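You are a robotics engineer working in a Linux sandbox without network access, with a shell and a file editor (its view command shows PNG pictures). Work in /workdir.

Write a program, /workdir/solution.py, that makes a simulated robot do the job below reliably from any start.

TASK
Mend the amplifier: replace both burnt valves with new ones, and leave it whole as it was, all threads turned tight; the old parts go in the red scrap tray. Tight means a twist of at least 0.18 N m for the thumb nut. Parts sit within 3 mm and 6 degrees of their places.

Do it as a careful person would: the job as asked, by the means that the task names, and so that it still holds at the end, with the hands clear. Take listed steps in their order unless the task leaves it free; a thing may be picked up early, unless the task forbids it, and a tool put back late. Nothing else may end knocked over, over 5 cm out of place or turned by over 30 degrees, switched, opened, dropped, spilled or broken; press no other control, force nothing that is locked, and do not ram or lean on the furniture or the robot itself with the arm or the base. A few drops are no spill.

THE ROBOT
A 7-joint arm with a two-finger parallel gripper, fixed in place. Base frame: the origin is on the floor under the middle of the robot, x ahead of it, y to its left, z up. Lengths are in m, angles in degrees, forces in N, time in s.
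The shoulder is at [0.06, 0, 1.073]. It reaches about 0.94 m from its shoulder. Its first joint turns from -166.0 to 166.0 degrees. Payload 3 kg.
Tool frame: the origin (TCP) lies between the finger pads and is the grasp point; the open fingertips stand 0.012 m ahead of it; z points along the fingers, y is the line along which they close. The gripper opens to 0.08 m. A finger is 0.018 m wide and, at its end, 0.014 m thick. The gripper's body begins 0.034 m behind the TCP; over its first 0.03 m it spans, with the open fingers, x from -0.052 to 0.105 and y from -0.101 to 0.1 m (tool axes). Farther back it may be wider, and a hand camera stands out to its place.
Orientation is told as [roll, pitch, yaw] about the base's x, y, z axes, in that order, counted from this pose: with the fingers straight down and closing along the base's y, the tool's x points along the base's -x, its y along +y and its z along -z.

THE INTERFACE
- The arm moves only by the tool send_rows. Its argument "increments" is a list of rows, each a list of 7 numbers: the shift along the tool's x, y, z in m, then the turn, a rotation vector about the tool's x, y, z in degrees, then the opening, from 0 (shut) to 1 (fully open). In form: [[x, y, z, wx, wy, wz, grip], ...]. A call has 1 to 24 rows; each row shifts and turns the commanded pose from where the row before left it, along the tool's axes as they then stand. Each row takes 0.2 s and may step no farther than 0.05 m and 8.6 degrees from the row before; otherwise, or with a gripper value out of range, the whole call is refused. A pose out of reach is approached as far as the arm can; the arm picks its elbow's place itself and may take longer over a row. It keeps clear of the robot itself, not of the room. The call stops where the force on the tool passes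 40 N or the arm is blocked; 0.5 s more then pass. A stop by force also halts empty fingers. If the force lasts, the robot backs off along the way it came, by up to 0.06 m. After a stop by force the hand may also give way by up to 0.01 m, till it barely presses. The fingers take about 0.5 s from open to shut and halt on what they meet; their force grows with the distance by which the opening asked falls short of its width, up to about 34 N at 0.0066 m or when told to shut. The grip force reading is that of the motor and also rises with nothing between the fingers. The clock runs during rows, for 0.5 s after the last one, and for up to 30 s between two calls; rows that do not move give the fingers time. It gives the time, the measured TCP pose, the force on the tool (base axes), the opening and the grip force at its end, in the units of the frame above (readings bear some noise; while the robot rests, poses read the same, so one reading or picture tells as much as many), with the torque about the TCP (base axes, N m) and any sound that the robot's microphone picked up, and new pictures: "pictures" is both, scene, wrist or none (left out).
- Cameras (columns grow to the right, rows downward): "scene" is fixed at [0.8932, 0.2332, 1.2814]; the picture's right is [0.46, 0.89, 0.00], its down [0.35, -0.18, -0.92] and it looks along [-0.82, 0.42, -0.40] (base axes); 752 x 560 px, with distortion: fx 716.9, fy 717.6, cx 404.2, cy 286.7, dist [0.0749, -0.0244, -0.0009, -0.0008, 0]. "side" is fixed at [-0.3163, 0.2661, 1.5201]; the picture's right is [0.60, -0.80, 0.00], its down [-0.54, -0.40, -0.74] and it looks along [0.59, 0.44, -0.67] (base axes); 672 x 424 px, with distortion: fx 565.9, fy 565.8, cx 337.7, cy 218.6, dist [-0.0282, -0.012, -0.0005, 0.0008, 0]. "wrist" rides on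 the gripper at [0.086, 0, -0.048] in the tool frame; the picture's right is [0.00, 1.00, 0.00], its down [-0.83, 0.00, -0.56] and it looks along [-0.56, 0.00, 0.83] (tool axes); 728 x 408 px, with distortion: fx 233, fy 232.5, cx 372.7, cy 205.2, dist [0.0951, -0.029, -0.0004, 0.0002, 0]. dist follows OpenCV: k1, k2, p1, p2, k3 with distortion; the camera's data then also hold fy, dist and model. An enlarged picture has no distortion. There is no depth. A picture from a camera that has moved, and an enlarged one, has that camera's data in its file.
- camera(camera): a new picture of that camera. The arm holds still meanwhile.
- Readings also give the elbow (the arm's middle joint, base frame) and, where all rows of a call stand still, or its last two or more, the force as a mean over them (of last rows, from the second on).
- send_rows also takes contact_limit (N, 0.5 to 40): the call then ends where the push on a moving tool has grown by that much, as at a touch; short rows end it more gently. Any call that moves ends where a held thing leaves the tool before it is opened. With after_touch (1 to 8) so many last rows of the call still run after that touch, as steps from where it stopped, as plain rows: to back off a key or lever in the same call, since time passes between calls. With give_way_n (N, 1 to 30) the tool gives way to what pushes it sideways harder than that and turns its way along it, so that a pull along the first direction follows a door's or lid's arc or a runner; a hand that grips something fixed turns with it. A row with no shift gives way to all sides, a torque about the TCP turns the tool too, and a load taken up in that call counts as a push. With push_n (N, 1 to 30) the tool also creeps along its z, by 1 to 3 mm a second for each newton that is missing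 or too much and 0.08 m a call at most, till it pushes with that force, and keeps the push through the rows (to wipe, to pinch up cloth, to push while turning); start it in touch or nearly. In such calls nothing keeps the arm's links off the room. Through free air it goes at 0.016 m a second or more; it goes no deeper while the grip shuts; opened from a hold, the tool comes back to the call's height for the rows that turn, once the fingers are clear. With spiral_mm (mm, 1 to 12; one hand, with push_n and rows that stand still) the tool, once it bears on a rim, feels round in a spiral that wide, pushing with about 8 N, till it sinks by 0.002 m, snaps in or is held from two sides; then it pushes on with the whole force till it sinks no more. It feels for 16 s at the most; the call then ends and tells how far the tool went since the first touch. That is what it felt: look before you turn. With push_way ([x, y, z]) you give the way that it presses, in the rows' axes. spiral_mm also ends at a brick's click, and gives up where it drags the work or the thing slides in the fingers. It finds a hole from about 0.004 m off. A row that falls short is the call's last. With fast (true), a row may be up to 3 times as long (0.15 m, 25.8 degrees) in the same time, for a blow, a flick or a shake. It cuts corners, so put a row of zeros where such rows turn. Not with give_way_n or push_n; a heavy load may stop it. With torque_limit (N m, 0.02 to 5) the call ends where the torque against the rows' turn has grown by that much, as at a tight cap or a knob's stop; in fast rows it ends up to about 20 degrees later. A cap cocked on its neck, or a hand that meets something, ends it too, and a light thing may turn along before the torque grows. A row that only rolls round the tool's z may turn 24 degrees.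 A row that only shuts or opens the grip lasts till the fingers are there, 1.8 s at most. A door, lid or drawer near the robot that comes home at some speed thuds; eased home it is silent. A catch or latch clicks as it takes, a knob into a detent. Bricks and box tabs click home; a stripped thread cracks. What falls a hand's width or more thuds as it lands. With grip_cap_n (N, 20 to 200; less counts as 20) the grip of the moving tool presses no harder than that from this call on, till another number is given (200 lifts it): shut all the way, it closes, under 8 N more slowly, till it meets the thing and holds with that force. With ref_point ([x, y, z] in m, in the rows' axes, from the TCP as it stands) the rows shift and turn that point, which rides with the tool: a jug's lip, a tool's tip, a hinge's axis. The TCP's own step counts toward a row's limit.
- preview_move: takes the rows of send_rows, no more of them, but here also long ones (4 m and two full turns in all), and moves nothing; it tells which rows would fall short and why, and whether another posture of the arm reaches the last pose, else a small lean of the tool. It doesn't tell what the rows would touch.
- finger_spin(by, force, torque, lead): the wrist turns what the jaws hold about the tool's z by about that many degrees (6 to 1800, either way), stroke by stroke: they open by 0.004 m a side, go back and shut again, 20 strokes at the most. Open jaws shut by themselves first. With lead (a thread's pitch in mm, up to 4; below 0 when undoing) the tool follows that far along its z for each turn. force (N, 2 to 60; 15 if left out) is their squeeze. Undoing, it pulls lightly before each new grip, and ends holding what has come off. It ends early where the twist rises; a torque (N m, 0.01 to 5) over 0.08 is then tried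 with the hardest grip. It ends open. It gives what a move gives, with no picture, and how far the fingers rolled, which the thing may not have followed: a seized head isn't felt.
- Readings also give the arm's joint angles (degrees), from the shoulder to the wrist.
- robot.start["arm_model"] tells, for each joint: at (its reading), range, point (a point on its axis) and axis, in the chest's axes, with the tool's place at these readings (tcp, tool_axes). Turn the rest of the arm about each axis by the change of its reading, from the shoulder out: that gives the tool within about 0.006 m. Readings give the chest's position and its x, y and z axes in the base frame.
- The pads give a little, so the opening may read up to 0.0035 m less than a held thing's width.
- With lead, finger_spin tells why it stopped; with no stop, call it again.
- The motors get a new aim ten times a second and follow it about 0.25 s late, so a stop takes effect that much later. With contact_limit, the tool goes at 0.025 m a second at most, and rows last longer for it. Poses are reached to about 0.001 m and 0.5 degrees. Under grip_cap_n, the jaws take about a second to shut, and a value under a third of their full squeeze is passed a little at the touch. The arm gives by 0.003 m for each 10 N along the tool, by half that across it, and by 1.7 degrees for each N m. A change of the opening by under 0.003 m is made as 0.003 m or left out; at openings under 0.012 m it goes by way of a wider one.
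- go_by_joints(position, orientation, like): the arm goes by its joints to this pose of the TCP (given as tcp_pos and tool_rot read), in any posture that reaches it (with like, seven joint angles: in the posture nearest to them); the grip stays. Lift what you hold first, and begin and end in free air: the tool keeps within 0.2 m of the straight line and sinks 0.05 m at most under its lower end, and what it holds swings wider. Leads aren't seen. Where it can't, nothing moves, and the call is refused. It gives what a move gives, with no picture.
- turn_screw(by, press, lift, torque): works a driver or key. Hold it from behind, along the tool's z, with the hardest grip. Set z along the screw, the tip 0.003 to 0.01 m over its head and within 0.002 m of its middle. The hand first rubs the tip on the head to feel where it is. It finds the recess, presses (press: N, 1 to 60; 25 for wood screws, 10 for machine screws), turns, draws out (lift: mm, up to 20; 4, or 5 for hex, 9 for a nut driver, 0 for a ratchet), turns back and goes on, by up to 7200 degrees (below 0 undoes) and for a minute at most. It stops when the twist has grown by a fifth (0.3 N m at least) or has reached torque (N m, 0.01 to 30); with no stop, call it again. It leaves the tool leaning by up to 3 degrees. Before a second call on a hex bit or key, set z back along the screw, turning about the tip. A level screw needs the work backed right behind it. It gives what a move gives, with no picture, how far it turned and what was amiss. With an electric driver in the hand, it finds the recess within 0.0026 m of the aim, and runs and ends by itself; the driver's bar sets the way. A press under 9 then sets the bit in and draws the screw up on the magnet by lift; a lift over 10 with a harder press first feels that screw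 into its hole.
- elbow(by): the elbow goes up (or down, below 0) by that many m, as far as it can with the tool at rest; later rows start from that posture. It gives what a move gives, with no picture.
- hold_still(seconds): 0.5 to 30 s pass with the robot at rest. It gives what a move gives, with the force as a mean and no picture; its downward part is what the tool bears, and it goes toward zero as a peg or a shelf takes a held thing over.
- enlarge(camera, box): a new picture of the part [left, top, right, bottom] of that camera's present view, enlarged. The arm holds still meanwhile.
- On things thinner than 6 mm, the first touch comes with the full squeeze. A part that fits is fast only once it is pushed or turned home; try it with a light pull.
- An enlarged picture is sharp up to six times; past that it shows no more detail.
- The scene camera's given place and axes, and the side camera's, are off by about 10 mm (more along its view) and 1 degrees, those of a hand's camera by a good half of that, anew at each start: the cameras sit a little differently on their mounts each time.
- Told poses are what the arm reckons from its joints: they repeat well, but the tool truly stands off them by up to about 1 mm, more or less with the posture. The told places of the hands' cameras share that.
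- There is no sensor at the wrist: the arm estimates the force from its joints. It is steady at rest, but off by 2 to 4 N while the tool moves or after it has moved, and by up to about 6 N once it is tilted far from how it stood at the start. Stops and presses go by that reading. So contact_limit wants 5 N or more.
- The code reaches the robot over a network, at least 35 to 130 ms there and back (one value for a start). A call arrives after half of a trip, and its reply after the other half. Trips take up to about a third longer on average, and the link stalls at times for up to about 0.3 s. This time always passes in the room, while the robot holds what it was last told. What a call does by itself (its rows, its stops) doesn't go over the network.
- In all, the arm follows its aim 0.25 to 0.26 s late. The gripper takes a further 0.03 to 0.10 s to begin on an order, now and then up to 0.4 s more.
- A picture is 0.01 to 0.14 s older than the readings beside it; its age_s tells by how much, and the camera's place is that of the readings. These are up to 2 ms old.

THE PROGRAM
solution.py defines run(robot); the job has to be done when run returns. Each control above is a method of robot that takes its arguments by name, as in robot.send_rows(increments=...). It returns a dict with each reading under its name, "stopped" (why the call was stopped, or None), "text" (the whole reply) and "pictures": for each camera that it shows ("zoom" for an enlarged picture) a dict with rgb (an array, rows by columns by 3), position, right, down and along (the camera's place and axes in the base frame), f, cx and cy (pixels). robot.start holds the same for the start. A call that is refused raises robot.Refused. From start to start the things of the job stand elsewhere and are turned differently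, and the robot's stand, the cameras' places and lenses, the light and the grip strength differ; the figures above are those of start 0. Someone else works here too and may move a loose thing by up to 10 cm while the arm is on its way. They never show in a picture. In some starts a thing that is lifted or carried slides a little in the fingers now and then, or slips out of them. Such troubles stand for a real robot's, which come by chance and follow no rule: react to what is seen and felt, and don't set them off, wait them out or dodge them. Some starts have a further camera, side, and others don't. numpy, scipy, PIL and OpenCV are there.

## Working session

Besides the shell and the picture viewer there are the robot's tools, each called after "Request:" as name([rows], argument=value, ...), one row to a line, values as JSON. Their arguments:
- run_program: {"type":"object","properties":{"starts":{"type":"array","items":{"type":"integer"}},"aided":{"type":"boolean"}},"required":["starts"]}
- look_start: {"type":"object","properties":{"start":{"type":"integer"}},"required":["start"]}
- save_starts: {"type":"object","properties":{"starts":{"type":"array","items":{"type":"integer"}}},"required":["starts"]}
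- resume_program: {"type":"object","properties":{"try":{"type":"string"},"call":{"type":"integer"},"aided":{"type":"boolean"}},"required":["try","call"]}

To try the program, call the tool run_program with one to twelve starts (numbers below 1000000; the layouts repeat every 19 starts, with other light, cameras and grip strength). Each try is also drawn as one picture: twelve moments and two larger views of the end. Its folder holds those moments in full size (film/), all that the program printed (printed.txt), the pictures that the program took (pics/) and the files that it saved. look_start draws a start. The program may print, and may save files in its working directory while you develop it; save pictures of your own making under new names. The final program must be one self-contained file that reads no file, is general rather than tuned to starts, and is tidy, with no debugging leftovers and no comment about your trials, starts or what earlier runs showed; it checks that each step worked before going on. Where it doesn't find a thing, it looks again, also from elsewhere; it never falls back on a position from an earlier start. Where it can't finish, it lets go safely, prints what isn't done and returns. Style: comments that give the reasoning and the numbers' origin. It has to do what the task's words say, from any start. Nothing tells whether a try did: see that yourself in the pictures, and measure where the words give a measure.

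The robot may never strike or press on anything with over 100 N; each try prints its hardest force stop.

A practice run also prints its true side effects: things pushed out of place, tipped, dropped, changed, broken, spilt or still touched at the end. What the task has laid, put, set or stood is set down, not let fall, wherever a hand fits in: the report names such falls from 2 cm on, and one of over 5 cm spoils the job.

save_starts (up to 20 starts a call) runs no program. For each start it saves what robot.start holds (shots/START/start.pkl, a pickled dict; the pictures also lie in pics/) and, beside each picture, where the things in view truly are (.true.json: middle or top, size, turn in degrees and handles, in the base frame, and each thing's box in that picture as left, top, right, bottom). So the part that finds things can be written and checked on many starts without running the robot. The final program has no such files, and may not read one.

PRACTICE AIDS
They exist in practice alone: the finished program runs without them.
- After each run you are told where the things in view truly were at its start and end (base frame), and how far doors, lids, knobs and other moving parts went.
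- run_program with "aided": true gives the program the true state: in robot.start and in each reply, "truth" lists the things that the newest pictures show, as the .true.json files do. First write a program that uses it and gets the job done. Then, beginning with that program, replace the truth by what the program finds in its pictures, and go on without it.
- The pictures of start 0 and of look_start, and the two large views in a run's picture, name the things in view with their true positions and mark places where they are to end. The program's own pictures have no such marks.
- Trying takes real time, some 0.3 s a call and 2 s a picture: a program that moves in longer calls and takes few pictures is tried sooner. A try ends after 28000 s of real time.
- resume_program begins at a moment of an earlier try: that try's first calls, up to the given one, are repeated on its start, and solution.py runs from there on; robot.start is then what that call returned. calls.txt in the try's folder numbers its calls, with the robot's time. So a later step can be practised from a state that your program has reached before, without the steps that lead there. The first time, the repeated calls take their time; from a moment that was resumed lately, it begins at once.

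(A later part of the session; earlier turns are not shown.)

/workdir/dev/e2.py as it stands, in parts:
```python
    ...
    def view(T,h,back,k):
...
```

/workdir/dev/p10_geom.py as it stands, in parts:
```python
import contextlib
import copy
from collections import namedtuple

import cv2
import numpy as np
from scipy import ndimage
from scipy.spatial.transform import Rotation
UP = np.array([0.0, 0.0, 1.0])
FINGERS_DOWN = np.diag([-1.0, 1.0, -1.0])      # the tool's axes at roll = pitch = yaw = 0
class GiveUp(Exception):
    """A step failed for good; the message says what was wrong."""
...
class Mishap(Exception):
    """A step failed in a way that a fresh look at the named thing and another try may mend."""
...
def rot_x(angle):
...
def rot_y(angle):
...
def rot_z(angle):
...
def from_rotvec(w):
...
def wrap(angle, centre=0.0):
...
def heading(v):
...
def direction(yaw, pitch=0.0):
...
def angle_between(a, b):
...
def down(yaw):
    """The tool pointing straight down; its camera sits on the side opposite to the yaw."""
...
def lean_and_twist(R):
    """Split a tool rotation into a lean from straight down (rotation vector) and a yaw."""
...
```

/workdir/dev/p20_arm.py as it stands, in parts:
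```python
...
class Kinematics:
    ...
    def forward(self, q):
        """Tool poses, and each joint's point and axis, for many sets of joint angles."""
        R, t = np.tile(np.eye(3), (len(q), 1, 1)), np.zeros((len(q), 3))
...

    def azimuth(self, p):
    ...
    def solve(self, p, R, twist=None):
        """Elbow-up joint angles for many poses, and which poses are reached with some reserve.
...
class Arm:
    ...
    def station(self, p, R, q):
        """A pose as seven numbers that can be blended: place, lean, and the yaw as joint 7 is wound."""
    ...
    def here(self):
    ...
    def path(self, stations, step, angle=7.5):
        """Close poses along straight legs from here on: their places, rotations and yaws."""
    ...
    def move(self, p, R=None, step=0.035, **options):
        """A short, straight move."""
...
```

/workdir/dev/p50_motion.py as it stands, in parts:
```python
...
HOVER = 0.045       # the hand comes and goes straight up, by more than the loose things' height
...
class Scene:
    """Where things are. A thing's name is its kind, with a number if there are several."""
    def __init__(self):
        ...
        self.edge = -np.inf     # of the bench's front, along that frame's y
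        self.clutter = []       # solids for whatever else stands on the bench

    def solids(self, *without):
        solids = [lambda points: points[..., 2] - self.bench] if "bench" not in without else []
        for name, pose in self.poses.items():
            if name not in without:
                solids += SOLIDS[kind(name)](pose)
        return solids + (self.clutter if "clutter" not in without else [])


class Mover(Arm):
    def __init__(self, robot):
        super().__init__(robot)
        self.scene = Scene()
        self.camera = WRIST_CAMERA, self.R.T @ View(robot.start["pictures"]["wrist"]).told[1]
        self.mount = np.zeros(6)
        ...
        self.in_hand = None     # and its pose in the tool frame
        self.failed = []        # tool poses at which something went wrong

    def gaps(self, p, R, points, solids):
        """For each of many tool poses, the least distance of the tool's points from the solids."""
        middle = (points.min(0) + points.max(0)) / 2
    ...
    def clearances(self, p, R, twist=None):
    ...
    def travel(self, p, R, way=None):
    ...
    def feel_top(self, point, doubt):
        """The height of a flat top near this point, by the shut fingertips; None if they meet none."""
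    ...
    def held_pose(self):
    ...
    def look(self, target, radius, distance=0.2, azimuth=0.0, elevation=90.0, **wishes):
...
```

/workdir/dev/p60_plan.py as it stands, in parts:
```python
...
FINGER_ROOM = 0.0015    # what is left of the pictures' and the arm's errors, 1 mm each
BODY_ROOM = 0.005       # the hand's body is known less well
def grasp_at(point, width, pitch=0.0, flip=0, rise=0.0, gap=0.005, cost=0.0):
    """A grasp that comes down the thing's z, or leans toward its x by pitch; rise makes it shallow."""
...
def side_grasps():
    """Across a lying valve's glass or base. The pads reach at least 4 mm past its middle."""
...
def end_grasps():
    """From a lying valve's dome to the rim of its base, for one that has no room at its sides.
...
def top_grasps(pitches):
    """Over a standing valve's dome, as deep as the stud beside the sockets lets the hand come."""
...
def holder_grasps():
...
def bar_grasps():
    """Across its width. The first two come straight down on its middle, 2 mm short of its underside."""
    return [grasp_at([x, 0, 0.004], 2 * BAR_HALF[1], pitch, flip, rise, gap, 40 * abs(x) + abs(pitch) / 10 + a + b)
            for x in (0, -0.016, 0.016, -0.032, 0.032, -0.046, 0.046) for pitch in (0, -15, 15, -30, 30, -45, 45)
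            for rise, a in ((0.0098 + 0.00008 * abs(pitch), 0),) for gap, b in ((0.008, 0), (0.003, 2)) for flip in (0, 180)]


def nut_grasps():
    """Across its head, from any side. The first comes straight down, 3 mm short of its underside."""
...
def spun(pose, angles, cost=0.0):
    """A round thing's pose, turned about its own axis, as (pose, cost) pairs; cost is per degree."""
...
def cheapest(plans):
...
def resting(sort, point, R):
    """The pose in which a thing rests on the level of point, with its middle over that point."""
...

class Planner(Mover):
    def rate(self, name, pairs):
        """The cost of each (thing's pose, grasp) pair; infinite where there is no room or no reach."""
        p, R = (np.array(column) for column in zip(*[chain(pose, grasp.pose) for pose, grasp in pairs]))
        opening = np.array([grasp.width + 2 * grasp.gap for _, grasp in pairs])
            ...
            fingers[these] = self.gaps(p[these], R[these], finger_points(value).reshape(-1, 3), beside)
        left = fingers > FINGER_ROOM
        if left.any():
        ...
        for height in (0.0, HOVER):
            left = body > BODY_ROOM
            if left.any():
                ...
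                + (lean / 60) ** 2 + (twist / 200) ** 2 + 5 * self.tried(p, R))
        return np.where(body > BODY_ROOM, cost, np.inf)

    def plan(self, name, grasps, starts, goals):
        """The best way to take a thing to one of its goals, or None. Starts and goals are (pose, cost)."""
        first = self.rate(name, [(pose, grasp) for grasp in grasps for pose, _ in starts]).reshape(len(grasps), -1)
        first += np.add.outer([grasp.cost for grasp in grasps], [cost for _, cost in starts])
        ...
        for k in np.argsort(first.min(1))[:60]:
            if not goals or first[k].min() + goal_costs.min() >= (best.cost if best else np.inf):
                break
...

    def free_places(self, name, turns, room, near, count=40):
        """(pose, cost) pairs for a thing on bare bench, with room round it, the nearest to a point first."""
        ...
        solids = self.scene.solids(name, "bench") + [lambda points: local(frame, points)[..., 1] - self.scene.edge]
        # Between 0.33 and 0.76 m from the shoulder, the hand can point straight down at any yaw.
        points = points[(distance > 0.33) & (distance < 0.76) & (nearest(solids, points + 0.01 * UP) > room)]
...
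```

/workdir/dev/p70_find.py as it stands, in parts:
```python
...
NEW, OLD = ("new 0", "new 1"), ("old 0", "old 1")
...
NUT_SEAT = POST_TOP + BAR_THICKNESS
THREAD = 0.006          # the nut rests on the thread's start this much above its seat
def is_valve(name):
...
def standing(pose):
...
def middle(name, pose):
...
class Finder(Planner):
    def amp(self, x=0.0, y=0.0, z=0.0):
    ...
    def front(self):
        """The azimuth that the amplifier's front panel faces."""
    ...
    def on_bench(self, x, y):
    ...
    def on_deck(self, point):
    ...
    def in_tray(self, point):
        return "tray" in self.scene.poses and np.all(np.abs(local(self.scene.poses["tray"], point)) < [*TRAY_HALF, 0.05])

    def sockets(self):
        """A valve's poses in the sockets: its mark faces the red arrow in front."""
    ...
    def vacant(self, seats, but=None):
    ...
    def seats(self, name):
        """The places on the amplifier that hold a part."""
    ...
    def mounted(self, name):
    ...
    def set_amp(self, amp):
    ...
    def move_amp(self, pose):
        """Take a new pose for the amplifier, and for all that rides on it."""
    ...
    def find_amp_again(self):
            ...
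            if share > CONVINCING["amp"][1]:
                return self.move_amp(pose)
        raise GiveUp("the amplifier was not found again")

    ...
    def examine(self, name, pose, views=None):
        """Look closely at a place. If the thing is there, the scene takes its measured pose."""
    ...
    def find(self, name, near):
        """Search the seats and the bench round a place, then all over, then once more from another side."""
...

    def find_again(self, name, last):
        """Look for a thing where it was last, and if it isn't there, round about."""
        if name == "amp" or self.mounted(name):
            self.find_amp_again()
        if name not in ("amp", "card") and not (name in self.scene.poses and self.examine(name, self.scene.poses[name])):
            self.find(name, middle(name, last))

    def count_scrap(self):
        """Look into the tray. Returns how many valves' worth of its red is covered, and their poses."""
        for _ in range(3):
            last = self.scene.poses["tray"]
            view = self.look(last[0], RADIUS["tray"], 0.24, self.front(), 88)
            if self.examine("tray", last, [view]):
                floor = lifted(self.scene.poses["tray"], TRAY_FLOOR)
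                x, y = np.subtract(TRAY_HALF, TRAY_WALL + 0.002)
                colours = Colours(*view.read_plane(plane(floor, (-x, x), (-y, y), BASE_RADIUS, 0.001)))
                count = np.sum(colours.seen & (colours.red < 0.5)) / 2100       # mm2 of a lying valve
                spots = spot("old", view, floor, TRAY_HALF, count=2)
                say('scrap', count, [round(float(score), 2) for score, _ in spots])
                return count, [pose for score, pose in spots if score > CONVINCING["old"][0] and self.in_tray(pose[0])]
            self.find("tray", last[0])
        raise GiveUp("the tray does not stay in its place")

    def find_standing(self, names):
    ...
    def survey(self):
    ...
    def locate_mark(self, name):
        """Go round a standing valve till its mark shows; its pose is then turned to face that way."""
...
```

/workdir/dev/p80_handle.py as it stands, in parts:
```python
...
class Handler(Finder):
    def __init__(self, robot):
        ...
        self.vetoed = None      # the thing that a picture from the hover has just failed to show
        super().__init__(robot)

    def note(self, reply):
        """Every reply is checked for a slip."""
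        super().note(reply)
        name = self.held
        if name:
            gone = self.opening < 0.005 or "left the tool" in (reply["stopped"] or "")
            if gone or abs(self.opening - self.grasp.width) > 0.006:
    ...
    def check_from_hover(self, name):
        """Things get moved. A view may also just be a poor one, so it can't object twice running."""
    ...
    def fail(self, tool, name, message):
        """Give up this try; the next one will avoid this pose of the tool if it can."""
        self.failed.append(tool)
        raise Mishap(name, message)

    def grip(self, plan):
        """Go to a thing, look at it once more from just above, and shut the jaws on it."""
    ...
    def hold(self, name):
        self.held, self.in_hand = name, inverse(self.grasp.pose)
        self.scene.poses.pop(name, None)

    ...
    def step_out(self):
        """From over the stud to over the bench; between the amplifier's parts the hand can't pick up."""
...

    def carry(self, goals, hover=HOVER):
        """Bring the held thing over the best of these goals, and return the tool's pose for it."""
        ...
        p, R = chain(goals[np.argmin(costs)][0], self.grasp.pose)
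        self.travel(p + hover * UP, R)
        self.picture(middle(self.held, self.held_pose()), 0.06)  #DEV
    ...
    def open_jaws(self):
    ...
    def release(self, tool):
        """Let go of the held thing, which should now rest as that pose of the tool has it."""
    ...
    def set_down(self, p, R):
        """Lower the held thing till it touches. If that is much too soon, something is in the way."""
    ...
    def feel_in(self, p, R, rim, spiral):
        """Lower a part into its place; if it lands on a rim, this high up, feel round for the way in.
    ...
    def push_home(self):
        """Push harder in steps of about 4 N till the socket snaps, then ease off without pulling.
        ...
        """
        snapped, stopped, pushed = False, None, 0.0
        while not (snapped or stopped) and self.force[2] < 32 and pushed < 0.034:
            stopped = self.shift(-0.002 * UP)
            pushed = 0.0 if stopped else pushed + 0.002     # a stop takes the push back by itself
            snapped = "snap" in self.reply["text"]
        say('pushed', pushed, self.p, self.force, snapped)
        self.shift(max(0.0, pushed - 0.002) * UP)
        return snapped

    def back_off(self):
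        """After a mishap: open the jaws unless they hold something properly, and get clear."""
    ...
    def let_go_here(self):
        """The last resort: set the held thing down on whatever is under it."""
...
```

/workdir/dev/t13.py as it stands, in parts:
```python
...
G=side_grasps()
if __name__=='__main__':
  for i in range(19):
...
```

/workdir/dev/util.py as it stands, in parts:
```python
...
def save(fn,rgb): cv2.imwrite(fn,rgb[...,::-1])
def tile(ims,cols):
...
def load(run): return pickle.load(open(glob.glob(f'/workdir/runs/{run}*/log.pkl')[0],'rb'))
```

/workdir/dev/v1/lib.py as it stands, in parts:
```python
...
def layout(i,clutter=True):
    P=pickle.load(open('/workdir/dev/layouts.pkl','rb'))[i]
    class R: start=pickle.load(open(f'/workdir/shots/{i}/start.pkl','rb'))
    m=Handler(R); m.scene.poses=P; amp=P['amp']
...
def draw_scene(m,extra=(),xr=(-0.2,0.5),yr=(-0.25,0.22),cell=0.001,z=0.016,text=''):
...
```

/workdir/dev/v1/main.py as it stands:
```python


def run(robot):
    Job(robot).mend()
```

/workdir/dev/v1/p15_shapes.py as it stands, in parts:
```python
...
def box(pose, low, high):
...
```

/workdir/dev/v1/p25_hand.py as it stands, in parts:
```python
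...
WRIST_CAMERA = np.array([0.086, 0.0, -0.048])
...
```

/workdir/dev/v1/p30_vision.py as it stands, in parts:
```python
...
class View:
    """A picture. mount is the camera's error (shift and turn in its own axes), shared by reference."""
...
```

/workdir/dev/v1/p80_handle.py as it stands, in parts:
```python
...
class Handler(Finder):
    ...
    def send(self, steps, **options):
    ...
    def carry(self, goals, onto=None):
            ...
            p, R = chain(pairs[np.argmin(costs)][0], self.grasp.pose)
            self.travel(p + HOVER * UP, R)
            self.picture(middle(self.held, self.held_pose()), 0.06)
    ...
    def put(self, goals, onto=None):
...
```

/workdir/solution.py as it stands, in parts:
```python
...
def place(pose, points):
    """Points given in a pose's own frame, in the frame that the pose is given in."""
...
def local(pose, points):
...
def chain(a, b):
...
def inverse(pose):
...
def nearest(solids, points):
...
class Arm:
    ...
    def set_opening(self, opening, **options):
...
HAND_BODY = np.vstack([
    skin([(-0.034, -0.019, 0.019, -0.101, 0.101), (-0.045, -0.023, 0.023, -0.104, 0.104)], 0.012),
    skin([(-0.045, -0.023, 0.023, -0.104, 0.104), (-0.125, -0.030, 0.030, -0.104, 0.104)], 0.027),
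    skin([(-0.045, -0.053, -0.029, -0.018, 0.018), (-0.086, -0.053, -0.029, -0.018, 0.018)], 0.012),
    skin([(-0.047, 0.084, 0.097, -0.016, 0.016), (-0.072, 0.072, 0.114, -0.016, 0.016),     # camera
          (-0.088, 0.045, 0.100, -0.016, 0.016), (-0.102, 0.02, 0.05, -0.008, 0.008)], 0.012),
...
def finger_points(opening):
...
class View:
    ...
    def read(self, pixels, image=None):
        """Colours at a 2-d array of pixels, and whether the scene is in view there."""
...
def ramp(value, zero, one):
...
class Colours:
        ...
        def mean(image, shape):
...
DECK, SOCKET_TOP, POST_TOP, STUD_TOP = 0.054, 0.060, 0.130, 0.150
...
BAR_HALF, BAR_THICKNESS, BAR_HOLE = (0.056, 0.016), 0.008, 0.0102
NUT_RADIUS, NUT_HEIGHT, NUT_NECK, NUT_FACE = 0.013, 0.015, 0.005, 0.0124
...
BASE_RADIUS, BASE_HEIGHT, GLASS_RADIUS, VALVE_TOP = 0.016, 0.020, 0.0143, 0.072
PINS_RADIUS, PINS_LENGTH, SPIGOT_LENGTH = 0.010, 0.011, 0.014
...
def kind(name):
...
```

```bash
cd /workdir/dev; python3 - <<'EOF'
s=open('p50_motion.py').read()
s=s.replace('''        self.clutter = []       # solids for whatever else stands on the bench
''','''        self.clutter = []       # solids for whatever else stands on the bench
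        self.ignored = []       # things that are thought away, to see whether they are in the way
''').replace("            if name not in without:\n","            if name not in (*without, *self.ignored):\n")
open('p50_motion.py','w').write(s)

s=open('p60_plan.py').read()
s=s.replace('''class Planner(Mover):
''','''class Planner(Mover):
    caution = 1.0           # the share of these two rooms that is insisted on

''').replace("left = fingers > FINGER_ROOM","left = fingers > self.caution * FINGER_ROOM").replace("left = body > BODY_ROOM","left = body > self.caution * BODY_ROOM").replace("np.where(body > BODY_ROOM, cost","np.where(body > self.caution * BODY_ROOM, cost")
s=s.replace('''        first = self.rate(name, [(pose, grasp) for grasp in grasps''','''        if not goals:
            return None
        first = self.rate(name, [(pose, grasp) for grasp in grasps''').replace("if not goals or first[k].min()","if first[k].min()")
s=s.replace('''    return [grasp_at([x, 0, 0.004], 2 * BAR_HALF[1], pitch, flip, rise, gap, 40 * abs(x) + abs(pitch) / 10 + a + b)
            for x in (0, -0.016, 0.016, -0.032, 0.032, -0.046, 0.046) for pitch in (0, -15, 15, -30, 30, -45, 45)
            for rise, a in ((0.0098 + 0.00008 * abs(pitch), 0),) for gap, b in ((0.008, 0), (0.003, 2)) for flip in (0, 180)]
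''','''    return [grasp_at([x, 0, 0.004], 2 * BAR_HALF[1], pitch, flip, 0.0098 + 0.00012 * abs(pitch), gap,
                     80 * abs(x) + abs(pitch) / 10 + cost)
            for x in (0, -0.016, 0.016, -0.032, 0.032, -0.046, 0.046) for pitch in (0, -15, 15, -30, 30, -45, 45)
            for gap, cost in ((0.008, 0), (0.003, 2)) for flip in (0, 180)]
''')
open('p60_plan.py','w').write(s)

s=open('p70_find.py').read()
s=s.replace("np.all(np.abs(local(self.scene.poses[\"tray\"], point)) < [*TRAY_HALF, 0.05])","np.all(np.abs(local(self.scene.poses[\"tray\"], point)[:2]) < TRAY_HALF)")
s=s.replace('''                return self.move_amp(pose)
        raise''','''                # A smaller change is within this measurement's error; the first one was finer.
                moved = np.linalg.norm(place(pose, [0.05, 0, 0]) - self.amp(0.05)) > 0.0015
                return self.move_amp(pose) if moved else None
        raise''')
a=s.index('    def find_again(self'); b=s.index('    def count_scrap')
s=s[:a]+'''    def find_again(self, name, last):
        """Look for a thing where it was last, and if it isn't there, round about."""
        if name == "tray" or kind(name) == "old" and self.in_tray(middle(name, last)):
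            return self.check_tray([old for old in OLD if old == name or self.scrapped(old)])
        if name == "amp" or self.mounted(name):
            self.find_amp_again()
        if name not in ("amp", "card") and not (name in self.scene.poses and self.examine(name, self.scene.poses[name])):
            self.find(name, middle(name, last))

    def scrapped(self, name):
        return name in self.scene.poses and self.in_tray(middle(name, self.scene.poses[name]))

    def check_tray(self, names):
        """These old valves should lie in the tray; any that it lacks is searched for."""
        count, poses = self.count_scrap()
        tray = self.scene.poses["tray"]
        poses += [resting("old", place(tray, [0, 0, TRAY_FLOOR]), tray[1] @ LYING)] * 2     # if they lie askew
        for k, name in enumerate(names):
            self.scene.poses[name] = poses[k]
            if count < k + 0.55:
                self.find(name, tray[0])

'''+s[b:]
open('p70_find.py','w').write(s)

s=open('p80_handle.py').read()
s=s.replace('''        super().__init__(robot)

    def note''','''        self.snapped = False    # whether a snap was heard since the latest grip
        self.refusals = 0       # how often the held thing would not go where it should
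        super().__init__(robot)

    def note''')
s=s.replace('''        name = self.held
        if name:
            gone''','''        self.snapped |= "snap" in reply["text"]
        name = self.held
        if name:
            gone''')
s=s.replace('''        self.failed.append(tool)
        raise''','''        self.failed.append(tool)
        self.refusals += 1
        raise''')
s=s.replace('''        self.held, self.in_hand = name, inverse(self.grasp.pose)
''','''        self.held, self.in_hand, self.snapped, self.refusals = name, inverse(self.grasp.pose), False, 0
''')
s=s.replace('''        snapped, stopped, pushed = False, None, 0.0
        while not (snapped or stopped)''','''        stopped, pushed = None, 0.0
        while not (self.snapped or stopped)''').replace('''            snapped = "snap" in self.reply["text"]
''','').replace("self.force, snapped)","self.force, self.snapped)").replace("        return snapped\n","")
s=s.replace('''    def carry(self, goals, hover=HOVER):''','''    def carry(self, goals):''').replace("p + hover * UP","p + HOVER * UP")
open('p80_handle.py','w').write(s)
EOF
cat > p85_job.py <<'EOF'


# ---------------------------------------------------------------------------------------------
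# Where each thing can be held, and where it can be put.
# ---------------------------------------------------------------------------------------------

UPRIGHTING = grasp_at([0, 0, 0.049], 2 * GLASS_RADIUS, 70, 180, 0.005)      # the usual grasp for it


def laid(flat, cost):
    """A valve that came upright is laid with its base down and its dome raised by up to 30 degrees."""
    floor = place(flat, VALVE_SKIN)[:, 2].min()
    turns = [(flat[1] @ rot_y(-raised), raised / 8) for raised in (0, 15, 30)]
    return [((np.append(flat[0][:2], resting("old", floor * UP, R)[0][2]), R), cost + more) for R, more in turns]


class Porter(Handler):
    holder_home = None      # where the holder stood before it was moved aside

    def holds(self, name):
        """Pairs of grasps and of the poses that the thing may be taken to have."""
        pose = self.scene.poses[name]
        if name == "nut":
            return [(nut_grasps(), spun(pose, range(0, 360, 15)))]
        if name == "bar":
            return [(bar_grasps(), [(pose, 0)])]
        if name == "holder":
            # At the end of its reach the hand has to lean; the jaws then tip the light block a little.
            tipped = [(chain(pose, (0.018 * (UP - rot_x(a) @ UP), rot_x(a))), abs(a) / 3) for a in (0, -8, 8)]
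            return [(holder_grasps(), tipped)]
        if standing(pose):
            return [(top_grasps(range(-40, 41, 10)), spun(pose, range(0, 360, 15)))]
        # A lying valve is round, so the jaws may close a little off the level.
        return [(side_grasps(), spun(pose, range(-24, 25, 6), 0.1)), (end_grasps(), spun(pose, range(-48, 49, 8), 0.02))]

    def plan_move(self, name, goals):
        return cheapest([self.plan(name, grasps, starts, goals) for grasps, starts in self.holds(name)])

    def parking(self, name, avoid=None):
        """Places on the bare bench at which the hand has room; avoid are points to keep clear of."""
        yaws = self.front() + np.arange(0, 360, 30)
        if is_valve(name):
            # With its dome toward the robot, a valve is taken by a hand that leans away from it.
            turns = [(rot_z(self.front() + yaw) @ rot_y(92), 0) for yaw in range(-60, 61, 30)]
            places = self.free_places(name, turns, 0.012, self.on_bench(0.10, -0.13), 40, avoid)
            later = self.rate(name, [(pose, UPRIGHTING) for pose, _ in places]) if places else []
            return [pair for (pose, cost), more in zip(places, later) if np.isfinite(more) for pair in laid(pose, cost + more)]
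        if name == "holder":
            p, R = self.holder_home or self.scene.poses[name]
            turns = [(R @ rot_z(yaw), abs(yaw) / 30) for yaw in (0, -15, 15, 90)]
            places = [(pose, cost + self.uprighting_cost(pose)) for pose, cost in self.free_places(name, turns, 0.006, p, 80, avoid)]
            return [(pose, cost) for pose, cost in places if np.isfinite(cost)]
        if name == "bar":
            return self.free_places(name, [(rot_z(yaw), 0) for yaw in yaws], 0.02, self.on_bench(-0.03, -0.15), 60, avoid)
        # A hand that low leans 45 degrees at most. A nut that is let go up to 20 degrees short of
        # upright, or 15 short of its side, settles; so one that lies on its head takes two moves.
        turns = [(rot_z(yaw) @ rot_y(tilt), cost) for yaw in yaws for tilt, cost in ((0, 0), (10, 2), (20, 5), (90, 30), (105, 33))]
        return self.free_places(name, turns, 0.02, self.on_bench(-0.13, -0.11), 180, avoid)

    def uprighting_cost(self, holder):
        holes = [pose for x in HOLE_X for pose, _ in spun(lifted(holder, HOLDER_HEIGHT, x), range(0, 360, 30))]
        return self.rate("holder", [(hole, UPRIGHTING) for hole in holes]).min()

    def tray_places(self, name):
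        tray, places = self.scene.poses["tray"], []
        solids = self.scene.solids(name, "bench")
        for x, y in ((-0.04, 0), (0.04, 0), (0, -0.025), (0, 0.025), (-0.02, -0.02), (0.02, 0.02), (0, 0)):
            for yaw in range(0, 360, 45):
                flat = resting("old", place(tray, [x, y, TRAY_FLOOR]), tray[1] @ rot_z(yaw) @ LYING)
                room = nearest(solids, place(flat, VALVE_SKIN) + 0.012 * UP).min()
                places += laid(flat, 2 * (x == y == 0) - 50 * room) if room > 0.005 else []
        return places

    def hole_places(self):
        return [pair for hole in self.vacant(self.holes()) for pair in spun(hole, range(0, 360, 15))]

    def plan_stowing(self, name):
        goals = self.tray_places(name) if name in OLD else self.hole_places() if name in NEW else self.parking(name)
        return self.plan_move(name, goals)

    def stow(self, plan):
        self.take(plan)
        self.put_away()

    def put_away(self):
        """Get the held thing out of the hand: into the tray or the holder if it belongs there."""
        with contextlib.suppress(NoRoom):
            if self.held in OLD and self.refusals < 3:
                tool = self.carry(self.tray_places(self.held))
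                self.check_from_hover("tray")
                return self.set_down(*tool)
            if self.held in NEW and self.refusals < 3:
                return self.stand_in_holder(self.hole_places())
        with contextlib.suppress(NoRoom):
            if self.refusals < 5:
                return self.set_down(*self.carry(self.parking(self.held)))
        self.let_go_here()

    def stand_in_holder(self, goals):
        """The leaning hand hides the holder from its camera, so the touch has to tell that it is in."""
        tool = self.carry(goals)
        if abs(self.feel_in(*tool, SPIGOT_LENGTH, 8)) > 0.006:
            self.fail(tool, "holder", f"{self.held} does not go into it")
        self.release(tool)
        self.doubted["holder"] = self.scene.poses["holder"]     # feeling round may have dragged it

    def move_to(self, plan):
        if plan.name == "holder" and self.holder_home is None:
            self.holder_home = self.scene.poses["holder"]
        self.take(plan)
        self.set_down(*self.carry([(plan.goal, 0)]))

    def make_room(self, planner):
        """Move a loose thing away that keeps the planner from finding a plan. Tells whether it could."""
        loose = [name for name in ("bar", "nut", *NEW) if not self.mounted(name)]
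        loose += ["holder"] if len(self.vacant(self.holes())) == 2 else []
        for names in [[name] for name in loose] + [loose]:
            self.scene.ignored = names
            wanted = planner()
            self.scene.ignored = []
            names = [name for name in names if wanted and name != wanted.name]
            if names:
                hand = np.vstack([HAND_BODY, *finger_points(wanted.grasp.width + 2 * wanted.grasp.gap)])
                hand = place(chain(wanted.start, wanted.grasp.pose), hand)
                name = min(names, key=lambda name: nearest(SOLIDS[kind(name)](self.scene.poses[name]), hand).min())
                plan = self.plan_move(name, self.parking(name, avoid=hand))
                if plan:
                    self.move_to(plan)
                    return True
        return False


# ---------------------------------------------------------------------------------------------
# The job. Each step is chosen from how things stand, so it goes on from any mishap.
# ---------------------------------------------------------------------------------------------

PITCH = 0.8             # mm, of the M5 stud
TIGHT = 0.30            # N m; well over the 0.18 asked for


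class Job(Porter):
    def __init__(self, robot):
        super().__init__(robot)
        self.plugged = set()    # new valves that have snapped in
        self.cleared = set()    # new valves that were laid out in the open
        self.tight = False

    def take(self, plan):
        self.plugged.discard(plan.name)
        self.cleared.discard(plan.name)
        super().take(plan)

    # The nut

    def spin(self, **arguments):
        """The jaws open between the strokes, so the nut does not count as held meanwhile."""
        self.held = None
        reply = self.note(self.robot.finger_spin(force=20, **arguments))
        self.scene.poses["nut"] = self.held_pose()
        say('spin', 1000 * self.nut_height())
        return reply["stopped"] or ""

    def nut_height(self):
        return self.held_pose()[0][2] - self.amp(z=NUT_SEAT)[2]

    def plan_nut(self):
        """Straight down on the nut and on the stud, for the wrist has to turn it."""
        starts, goals = (spun(pose, range(0, 360, 15)) for pose in (self.scene.poses["nut"], *self.seats("nut")))
        return self.plan("nut", nut_grasps()[:1], starts, starts if self.mounted("nut") else goals)

    def take_nut_off(self, plan):
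        self.grip(plan)
        stopped = ""
        while not stopped and self.nut_height() < STUD_TOP - NUT_SEAT:
            stopped = self.spin(by=-1800, torque=1.0, lead=-PITCH)
        if "come off" not in stopped:
            raise Mishap("nut", "it has not come off")
        self.hold("nut")
        self.set_opening(0.0)
        self.rise(STUD_TOP - NUT_SEAT + 0.006 - self.nut_height())
        self.step_out()
        self.put_away()

    def put_nut_on(self, plan):
        self.take(plan)
        p, R = self.carry(spun(*self.seats("nut"), range(0, 360, 15)))
        self.check_from_hover("bar")
        if abs(self.feel_in(p + THREAD * UP, R, STUD_TOP - NUT_SEAT - THREAD, 4)) > 0.004:
            self.fail((p, R), "bar", "the nut does not go onto the stud")
        # The hand follows the lead even if the nut does not, so it ends 2.5 mm past the seat.
        tight = False
        while not tight and self.nut_height() > -0.0025:
            stopped = self.spin(by=min(1800, 360 * (1000 * self.nut_height() + 3) / PITCH), torque=TIGHT, lead=PITCH)
            if stopped and "twist" not in stopped:
                break
            tight = bool(stopped) and self.prove_tight()
        self.open_jaws()
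        self.rise()
        self.scene.poses["nut"], = self.seats("nut")
        top = self.amp(z=NUT_SEAT + NUT_HEIGHT)
        felt = self.feel_top(top, 0.009) if tight else None
        say('top', felt and 1000 * (felt - top[2]))
        if felt is None or abs(felt - top[2]) > 0.002:
            raise Mishap("nut", "it has not come down tight on the bar")
        self.tight = True

    def prove_tight(self):
        """Turn the nut on with the full grip and read the twist, which has 0.06 N m of noise."""
        idle = np.mean([self.note(self.robot.hold_still(seconds=0.5))["torque"][2] for _ in range(3)])
        self.set_opening(0.0)
        twists = [0.0]
        while len(twists) < 14 and min(twists[-2:]) < TIGHT:
            self.send([[0, 0, 0, 0, 0, 3.0]])
            twists.append(self.reply["torque"][2] - idle)
        say('twists', idle, np.round(twists, 2))
        self.open_jaws()
        return min(twists[-2:]) >= TIGHT

    # The bar

    def bar_goals(self):
        """The way round that it was is preferred, though its ends look alike."""
        return spun(*self.seats("bar"), (0, 180), 0.1)

    def plan_bar(self):
        return self.plan("bar", bar_grasps()[:2], [(self.scene.poses["bar"], 0)], self.bar_goals())

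    def put_bar_on(self, plan):
        self.take(plan)
        tool = self.carry(self.bar_goals())
        self.check_from_hover("amp")
        if abs(self.feel_in(*tool, STUD_TOP - POST_TOP, 4)) > 0.004:
            self.fail(tool, "amp", "the bar does not go down onto its post")
        self.release(tool)

    def handy(self, name):
        """Whether the bar or the nut stands on the bench so that it can be taken and put on."""
        p, R = self.scene.poses[name]
        return R[2, 2] > 0.995 and p[2] < self.scene.bench + 0.002 and bool(self.plan_nut() if name == "nut" else self.plan_bar())

    # The new valves

    def plan_uprighting(self, names):
        """A lying valve goes into the holder; if the hand is cramped there, first out into the open."""
        upright = cheapest([self.plan_stowing(name) for name in names])
        if upright and upright.cost < 6:
            return upright
        clearing = cheapest([self.plan_move(name, self.parking(name)) for name in names if name not in self.cleared])
        return upright if upright and (clearing is None or upright.cost < clearing.cost + 4) else clearing

    def upright(self, plan):
        if standing(plan.goal):
            return self.stow(plan)
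        self.move_to(plan)
        self.cleared.add(plan.name)

    def plug_in(self, name):
        if not self.locate_mark(name):
            # It faces a side from which nothing can be seen; a third of a turn brings it round.
            pose = self.scene.poses[name]
            plan = self.plan_move(name, spun(pose, (-120, 120)))
            if plan is None:
                raise GiveUp("the white mark was not found")
            self.take(plan)
            return self.stand_in_holder([(plan.goal, 0)])
        goals = [(socket, 0) for socket in self.vacant(self.sockets(), but=name)]
        # The hand camera sits along the tool's x; it should have the mark and the arrow in view.
        grasps = [grasp._replace(pose=chain((np.zeros(3), rot_z(yaw)), grasp.pose))
                  for grasp in top_grasps(range(-30, 31, 10))[::2] for yaw in range(0, 360, 15)]
        grasps = [grasp._replace(cost=3 * ramp(abs(heading(grasp.pose[1][:, 0])), 45, 75)
                                 + angle_between(grasp.pose[1][:, 2], -UP) / 10) for grasp in grasps]
        plan = self.plan(name, grasps, [(self.scene.poses[name], 0)], goals)
        if plan is None:
            raise GiveUp(f"the hand has no room to plug {name} in")
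        self.take(plan)
        tool = self.carry(goals)
        self.check_from_hover("amp")
        if self.feel_in(*tool, SPIGOT_LENGTH, 4) < 0.010:
            self.push_home()
        if not self.snapped:
            self.fail(tool, "amp", f"{name} does not snap into its socket")
        self.release(tool)
        del self.doubted[name]
        self.plugged.add(name)

    # What comes next

    def plan_holder_back(self):
        p, R = self.holder_home
        solids = self.scene.solids("holder", "bench")
        goals = [((p + [x, y, 0], R), 100 * np.hypot(x, y)) for x in (0, -0.012, 0.012) for y in (0, -0.012, 0.012)]
        return self.plan_move("holder", [goal for goal in goals if nearest(solids, place(goal[0], SKINS["holder"])).min() > 0.003])

    def holder_away(self):
        """Whether it was moved aside and is not yet back, to within half of what would be out of place."""
        home, now = self.holder_home, self.scene.poses["holder"]
        return bool(home) and (np.linalg.norm(home[0] - now[0]) > 0.025 or angle_between(home[1][:, 0], now[1][:, 0]) > 15)

    def steps(self):
        """What could be done next, the most pressing first, as pairs of a planner and a doer of its plan."""
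        def stowing(names):
            return [(functools.partial(self.plan_stowing, name), self.stow) for name in names]

        poses = self.scene.poses
        loose = [name for name in ("nut", "bar", *OLD, *NEW) if not self.mounted(name)]
        litter = [name for name in loose if self.on_deck(middle(name, poses[name]))]
        fresh = [name for name in NEW if name not in self.plugged]
        lying = [name for name in fresh if not standing(poses[name])]
        steps = stowing(name for name in loose if name not in NEW and not (self.scrapped(name) if name in OLD else self.handy(name)))
        if set(litter) & set(NEW):
            steps.append((lambda: self.plan_uprighting(set(litter) & set(NEW)), self.upright))
        # Taking apart. A mounted part also comes off again if something lies under it.
        if "nut" not in loose:
            steps += [] if self.tight else [(self.plan_nut, self.take_nut_off)]
        elif fresh or litter:
            steps += stowing(["bar"] if "bar" not in loose else [name for name in OLD if name not in loose] + [*self.plugged] * bool(litter))
        if steps:
            return steps
        # Putting together
        if len(lying) < len(fresh):
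            return [(lambda: next(name for name in fresh if name not in lying), self.plug_in)]
        if lying:
            steps = [(lambda: self.plan_uprighting(lying), self.upright)]
            if self.cleared:    # one lies in the open, so it is at the holder that the hand lacks room
                steps.append((lambda: self.plan_move("holder", self.parking("holder")), self.move_to))
            return steps
        if "bar" in loose:
            return [(self.plan_bar, self.put_bar_on)]
        if "nut" in loose:
            return [(self.plan_nut, self.put_nut_on)]
        return [(self.plan_holder_back, self.move_to)] if self.holder_away() else []

    def advance(self, steps):
        """Do the first step that there is room for, else make room, else try again with less to spare."""
        for self.caution in (1.0, 0.2):
            for planner, doer in steps:
                plan = planner()
                if plan:
                    return doer(plan)
            if any(self.make_room(planner) for planner, _ in steps):
                return None
        raise GiveUp("the hand has no room for the next step")

    def look_again(self):
        """The things that others rest on or are found by come first."""
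        for name in sorted(self.doubted, key=lambda name: name not in ("amp", "holder", "tray")):
            if name != self.held:
                self.find_again(name, self.doubted[name])
                del self.doubted[name]
                if not self.mounted(name):
                    self.plugged.discard(name)

    def mend(self):
        self.survey()
        mishaps = 0
        # The job takes 10 to 14 steps; the rest is for mending mishaps.
        for _ in range(60):
            try:
                self.caution = 1.0
                self.look_again()
                if self.held:
                    self.put_away()
                elif steps := self.steps():
                    self.advance(steps)
                else:
                    self.check_tray(OLD)
                    if not self.steps():
                        return
            except (Mishap, NoRoom) as trouble:
                print(trouble)
                say('MISHAP', trouble)
                if isinstance(trouble, Mishap) and trouble.name in self.scene.poses:
                    self.doubted[trouble.name] = self.scene.poses[trouble.name]
                with contextlib.suppress(Mishap):
                    self.back_off()
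        raise GiveUp("too many steps went wrong")

    def left_undone(self):
        if "amp" not in self.scene.poses:
            return ["the whole job"]
        return ([f"{name} is not in the tray" for name in OLD if not self.scrapped(name)]
                + [f"{name} is not plugged in" for name in NEW if name not in self.plugged]
                + ["the bar is not on"] * (not self.mounted("bar")) + ["the nut is not known to be tight"] * (not self.mounted("nut"))
                + ["the holder is not back in its place"] * ("holder" in self.scene.poses and self.holder_away()))


def run(robot):
    job = Job(robot)
    try:
        job.mend()
        print("The amplifier is mended.")
        say('DONE')
    except (GiveUp, NoRoom, Mishap, robot.Refused) as trouble:
        print(f"Giving up: {trouble}.")
        say('GIVEUP', trouble, _tb.format_exc()[-900:])
        with contextlib.suppress(GiveUp, NoRoom, Mishap, robot.Refused):
            if job.held:
                job.put_away()
        with contextlib.suppress(Mishap, robot.Refused):
            job.let_go_here() if job.held else job.back_off()
        print("Not done: " + "; ".join(job.left_undone()))
EOF
python3 - <<'EOF'
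s=open('/workdir/dev/p60_plan.py').read()
s=s.replace("def free_places(self, name, turns, room, near, count=40):","def free_places(self, name, turns, room, near, count, avoid=None):")
s=s.replace('''        # Between 0.33 and 0.76 m''','''        if avoid is not None:
            tree = spatial.cKDTree(avoid)
            solids.append(lambda points: tree.query(points)[0] - 0.006)
        # Between 0.33 and 0.76 m''')
open('/workdir/dev/p60_plan.py','w').write(s)
s=open('/workdir/dev/p10_geom.py').read().replace("from scipy import ndimage","from scipy import ndimage, spatial").replace("import copy\n","import copy\nimport functools\n")
open('/workdir/dev/p10_geom.py','w').write(s)
s=open('/workdir/dev/p85_job.py').read().replace("        mishaps = 0\n","")
open('/workdir/dev/p85_job.py','w').write(s)
EOF
echo "" > main.py; ./build.sh main.py; python3 -m pyflakes ../solution.py 2>/dev/null | head
```

```text
2274 ../solution.py
```

```bash
cd /workdir/dev; cat > mock.py <<'EOF'
from lib import *
import traceback as _tb
LOG=[]
def say(*a):
    LOG.append(' '.join(str(np.round(x,2).tolist() if isinstance(x,(np.ndarray,np.floating,float)) else x) for x in a))
import lib; lib.say=say
class Bot:
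    class Refused(Exception): pass
    def __init__(self,i):
        self.start=pickle.load(open(f'/workdir/shots/{i}/start.pkl','rb')); self.r=dict(self.start); self.n=0; self.short=0; self.rows=0
    def reply(self,p,R,opening,stopped=None,torque=0):
        j=self.job; lean,tw=lean_and_twist(R); tw=self.tw=wrap(tw,getattr(self,'tw',j.here()[6]))
        q,ok=j.kin.solve(p,R,tw); self.n+=1
        return dict(tcp_pos=p,tool_rot=Rotation.from_matrix(R@FINGERS_DOWN).as_euler('xyz',degrees=True),**{'joint angles':q[0]},wrist_force=[0,0,0],torque=[0,0,torque],opening=opening,stopped=stopped,text='snap')
    def send_rows(self,increments,**k):
        j=self.job; p,R=j.p,j.R
        for r in increments:
            assert np.linalg.norm(r[:3])<=0.05 and np.linalg.norm(r[3:6])<=8.6 and 0<=r[6]<=1,r
            p=p+R@r[:3]; R=R@from_rotvec(r[3:6]); self.rows+=1
            self.tw=wrap(lean_and_twist(R)[1],getattr(self,'tw',j.here()[6]))
        o=increments[-1][6]*0.08
        if o<0.002 and j.grasp and not j.feeling: o=j.grasp.width-0.001
        return self.reply(p,R,o,torque=0.5)
    def hold_still(self,seconds): j=self.job; return self.reply(j.p,j.R,j.opening)
    def elbow(self,by): return self.hold_still(1)
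    def finger_spin(self,by,force,torque,lead):
        j=self.job; return self.reply(j.p+(0.012 if by<0 else 0)*UP,j.R,0.025,'come off' if by<0 else 'twist')
    def go_by_joints(self,position,orientation,like):
        LOG.append('BYJOINTS'); j=self.job; p=np.array(position); R=Rotation.from_euler('xyz',orientation,degrees=True).as_matrix()@FINGERS_DOWN
        self.tw=j.station(p,R,np.array(like))[6]; return self.reply(p,R,j.opening)
class Mock(Job):
    feeling=False
    def picture(self,*a): return None
    def confirm(self,name): return True
    def lower(self,p,R,beyond=0): self.move(p,R); return 0.0
    def feel_top(self,*a):
        self.feeling=True; r=super().feel_top(*a); self.feeling=False; return r
    def measure(self,name,views,pose,rough=True):
        if is_valve(name) and not standing(pose): pose=resting('new',np.append(middle(name,pose)[:2],place(pose,VALVE_SKIN)[:,2].min()),rot_z(heading(pose[1][:,2]))@rot_y(92))
        if name=='nut' and not self.on_deck(pose[0]):
            t=angle_between(pose[1][:,2],UP); pose=resting('nut',np.append(pose[0][:2],self.scene.bench),rot_z(heading(pose[1][:,2]))@rot_y(0 if t<45 else 90 if t<135 else 180))
        return pose,1.0
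    def check_tray(self,names):
        self.look(self.scene.poses['tray'][0],0.125,0.24,self.front(),88)
        for n in names: self.scene.poses[n]=self.measure(n,None,self.scene.poses[n])[0]
    def locate_mark(self,name):
        p,R=self.scene.poses[name]; a=self.rng.uniform(0,360); self.look(p,0.035,0.15,a,48); self.scene.poses[name]=p,rot_z(a); return True
    def survey(self):
        self.rng=np.random.default_rng(self.i); P=self.P; amp=P['amp']; self.set_amp(amp); self.scene.poses.update(P)
        self.scene.clutter=[box(amp,[0.44,-0.25,0],[1.0,0.14,0.04]),box(amp,[-1,-0.22,0],[-0.19,0.4,0.04])]; self.scene.edge=-0.22
        az=self.kin.azimuth(amp[0]); self.travel(self.kin.shoulder*[1,1,0]+0.45*direction(az)+1.15*UP,down(az))
    def route(self,goal,worst=8.0):
        w=super().route(goal,worst)
        if w:
            p,R,t=self.path(w,0.012,6); g,ok=self.clearances(p,R,t); miss=np.sum(~ok[np.argmax(ok):])
            if miss: LOG.append('MISS%d'%miss)
        return w
    def grip(self,plan):
        R=chain(plan.start,plan.grasp.pose)[1]
        g=local(self.scene.frame,middle(plan.name,plan.goal))
        LOG.append('>%s c%.0f L%d%s%s'%(plan.name.replace(' ',''),plan.cost,angle_between(R[:,2],-UP),' end' if plan.grasp.width>0.07 else '',' !' if self.caution<1 else '')+(' (%d,%d)'%tuple(1000*g[:2]) if plan.name=='holder' or plan.name in NEW and not standing(plan.goal) else ''))
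        super().grip(plan)
def mock(i,change=None):
    del LOG[:]; b=Bot(i); j=Mock(b); b.job=j; j.i=i; j.P=pickle.load(open('/workdir/dev/layouts.pkl','rb'))[i]
    if change: change(j)
    t=time.time()
    try: j.mend(); res='OK'
    except Exception as e: res='FAIL '+(str(e) if isinstance(e,GiveUp) else _tb.format_exc()[-700:])
    print(i,res,'%ds %dcalls'%(time.time()-t,b.n),' '.join(l for l in LOG if l[0]=='>' or l.split()[0][:4] in('MISH','MISS','BYJO','SHOR')),flush=True)
    return j
if __name__=='__main__':
    for i in map(int,sys.argv[1:]): mock(i)
EOF
export OMP_NUM_THREADS=1 OPENBLAS_NUM_THREADS=1; (timeout 560 python3 mock.py 0 2 4 6 > /tmp/m0.txt 2>&1 &) ; timeout 560 python3 mock.py 1 3 5 7 > /tmp/m1.txt 2>&1; sleep 20; cat /tmp/m0.txt /tmp/m1.txt
```

```text
Traceback (most recent call last):
  File "/workdir/dev/mock.py", line 72, in <module>
    for i in map(int,sys.argv[1:]): mock(i)
                                    ~~~~^^^
  File "/workdir/dev/mock.py", line 64, in mock
    del LOG[:]; b=Bot(i); j=Mock(b); b.job=j; j.i=i; j.P=pickle.load(open('/workdir/dev/layouts.pkl','rb'))[i]
                            ~~~~^^^
  File "<string>", line 1967, in __init__
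  File "<string>", line 1700, in __init__
  File "<string>", line 973, in __init__
  File "<string>", line 244, in __init__
  File "<string>", line 1706, in note
AttributeError: 'Mock' object has no attribute 'held'. Did you mean: 'hold'?
Traceback (most recent call last):
  File "/workdir/dev/mock.py", line 72, in <module>
    for i in map(int,sys.argv[1:]): mock(i)
                                    ~~~~^^^
  File "/workdir/dev/mock.py", line 64, in mock
    del LOG[:]; b=Bot(i); j=Mock(b); b.job=j; j.i=i; j.P=pickle.load(open('/workdir/dev/layouts.pkl','rb'))[i]
                            ~~~~^^^
  File "<string>", line 1967, in __init__
  File "<string>", line 1700, in __init__
  File "<string>", line 973, in __init__
  File "<string>", line 244, in __init__
  File "<string>", line 1706, in note
AttributeError: 'Mock' object has no attribute 'held'. Did you mean: 'hold'?
```

```bash
cd /workdir/dev; python3 - <<'EOF'
s=open('p50_motion.py').read()
s=s.replace('''        super().__init__(robot)
        self.scene = Scene()
        self.camera = WRIST_CAMERA, self.R.T @ View(robot.start["pictures"]["wrist"]).told[1]
''','''        self.scene = Scene()
''').replace('''        self.failed = []        # tool poses at which something went wrong
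''','''        self.failed = []        # tool poses at which something went wrong
        super().__init__(robot)
        self.camera = WRIST_CAMERA, self.R.T @ View(robot.start["pictures"]["wrist"]).told[1]
''')
open('p50_motion.py','w').write(s)
EOF
cat > mk <<'EOF'
#!/bin/bash
# mk SCRIPT args... : run on two cores, args dealt alternately
export OMP_NUM_THREADS=1 OPENBLAS_NUM_THREADS=1; s=$1; shift; a=(); b=(); k=0
for x in "$@"; do if ((k++%2)); then b+=($x); else a+=($x); fi; done
python3 $s "${a[@]}" > /tmp/m0.txt 2>&1 & python3 $s "${b[@]}" > /tmp/m1.txt 2>&1; wait; cat /tmp/m0.txt /tmp/m1.txt
EOF
chmod +x mk; wc -l p*.py | tail -12; ./mk mock.py 0 1 2 3
```

```text
    95 p10_geom.py
    76 p15_shapes.py
   130 p20_arm.py
    41 p25_hand.py
   259 p30_vision.py
   340 p40_things.py
   252 p50_motion.py
   159 p60_plan.py
   330 p70_find.py
   142 p80_handle.py
   400 p85_job.py
  2224 total
0 OK 43s 198calls >nut c0 L0 >bar c2 L0 >old0 c2 L39 >old1 c3 L39 >new0 c6 L1 end (15,-160) >new0 c2 L21 >new0 c2 L9 >holder c5 L0 (240,20) >new1 c9 L31 end (15,-160) >new1 c3 L21 >new1 c2 L9 >bar c1 L0 >nut c2 L0 >holder c0 L0 (275,51)
2 OK 48s 202calls >nut c0 L0 >bar c2 L0 >old0 c2 L39 >old1 c3 L39 >new1 c7 L1 end (15,-160) >new1 c3 L21 >new1 c2 L9 >holder c8 L0 (-29,-159) >new0 c6 L18 (180,-145) >new0 c2 L21 >new0 c2 L9 >bar c1 L0 >nut c2 L0 >holder c2 L0 (288,42)
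1 FAIL too many steps went wrong 284s 730calls >nut c0 L0 >bar c2 L0 >old0 c2 L39 >old1 c3 L39 >new1 c2 L1 (29,-145) >new1 c2 L21 >new1 c2 L9 >holder c11 L7 ! (-29,-159) >bar c3 L0 >bar c3 L0 >bar c3 L0 >bar c3 L0 >bar c3 L0 >bar c3 L0 >bar c3 L0 >bar c3 L0 >bar c3 L0 >bar c3 L0 >bar c3 L0 >bar c3 L0 >bar c3 L0 >bar c3 L0 >bar c3 L0 >bar c3 L0 >bar c3 L0 >bar c3 L0 >bar c3 L0 >bar c3 L0 >bar c3 L0 >bar c3 L0 >bar c3 L0 >bar c3 L0 >bar c3 L0 >bar c3 L0 >bar c3 L0 >bar c3 L0 >bar c3 L0 >bar c3 L0 >bar c3 L0 >bar c3 L0 >bar c3 L0 >bar c3 L0 >bar c3 L0 >bar c3 L0 >bar c3 L0 >bar c3 L0 >bar c3 L0 >bar c3 L0 >bar c3 L0 >bar c3 L0 >bar c3 L0 >bar c3 L0 >bar c3 L0 >bar c3 L0 >bar c3 L0 >bar c3 L0 >bar c3 L0 >bar c3 L0 >bar c3 L0 >bar c3 L0
3 OK 24s 177calls >nut c0 L0 >bar c2 L0 >old0 c3 L29 >old1 c4 L29 >new1 c6 L9 (0,-145) >new1 c2 L21 MISS2 >new1 c2 L9 >new0 c7 L17 end (15,-159) >new0 c2 L21 >new0 c2 L9 >bar c1 L0 >nut c2 L0
```

```bash
cd /workdir/dev; cat > t33.py <<'EOF'
from mock import *
class Stop(GiveUp): pass
ims=[]
_g=Mock.grip
def grip(self,plan):
    if plan.name=='holder' or (plan.name=='bar' and not self.mounted('bar')):
        R=chain(plan.start,plan.grasp.pose)
        ims.append(draw_scene(self,[(place(R,HAND_BODY),(0,0,0)),(place(plan.goal,SKINS[plan.name]),(255,0,255))],xr=(-0.25,0.5),yr=(-0.25,0.22),cell=0.0014,z=0.006))
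        if len(ims)==3: raise Stop('stop')
    _g(self,plan)
Mock.grip=grip
j=mock(1); util.save('/workdir/pics/a.png',util.tile(ims,3))
print(j.rate('bar',[(j.scene.poses['bar'],g) for g in bar_grasps()[:2]]),j.rate('bar',[(p,g) for p,_ in j.bar_goals() for g in bar_grasps()[:2]]),j.scene.poses['bar'],j.scene.bench)
EOF
python3 t33.py
```

```text
1 FAIL stop 59s 120calls >nut c0 L0 >bar c2 L0 >old0 c2 L39 >old1 c3 L39 >new1 c2 L1 (29,-145) >new1 c2 L21 >new1 c2 L9 >holder c11 L7 ! (-29,-159) >bar c3 L0
[       inf 0.70819105] [0.44576453 0.05398374 0.05398374 0.44576453] (array([0.5340343 , 0.32196252, 0.74      ]), array([[-0.25881905,  0.96592583,  0.        ],
       [-0.96592583, -0.25881905,  0.        ],
       [ 0.        ,  0.        ,  1.        ]])) 0.74
```

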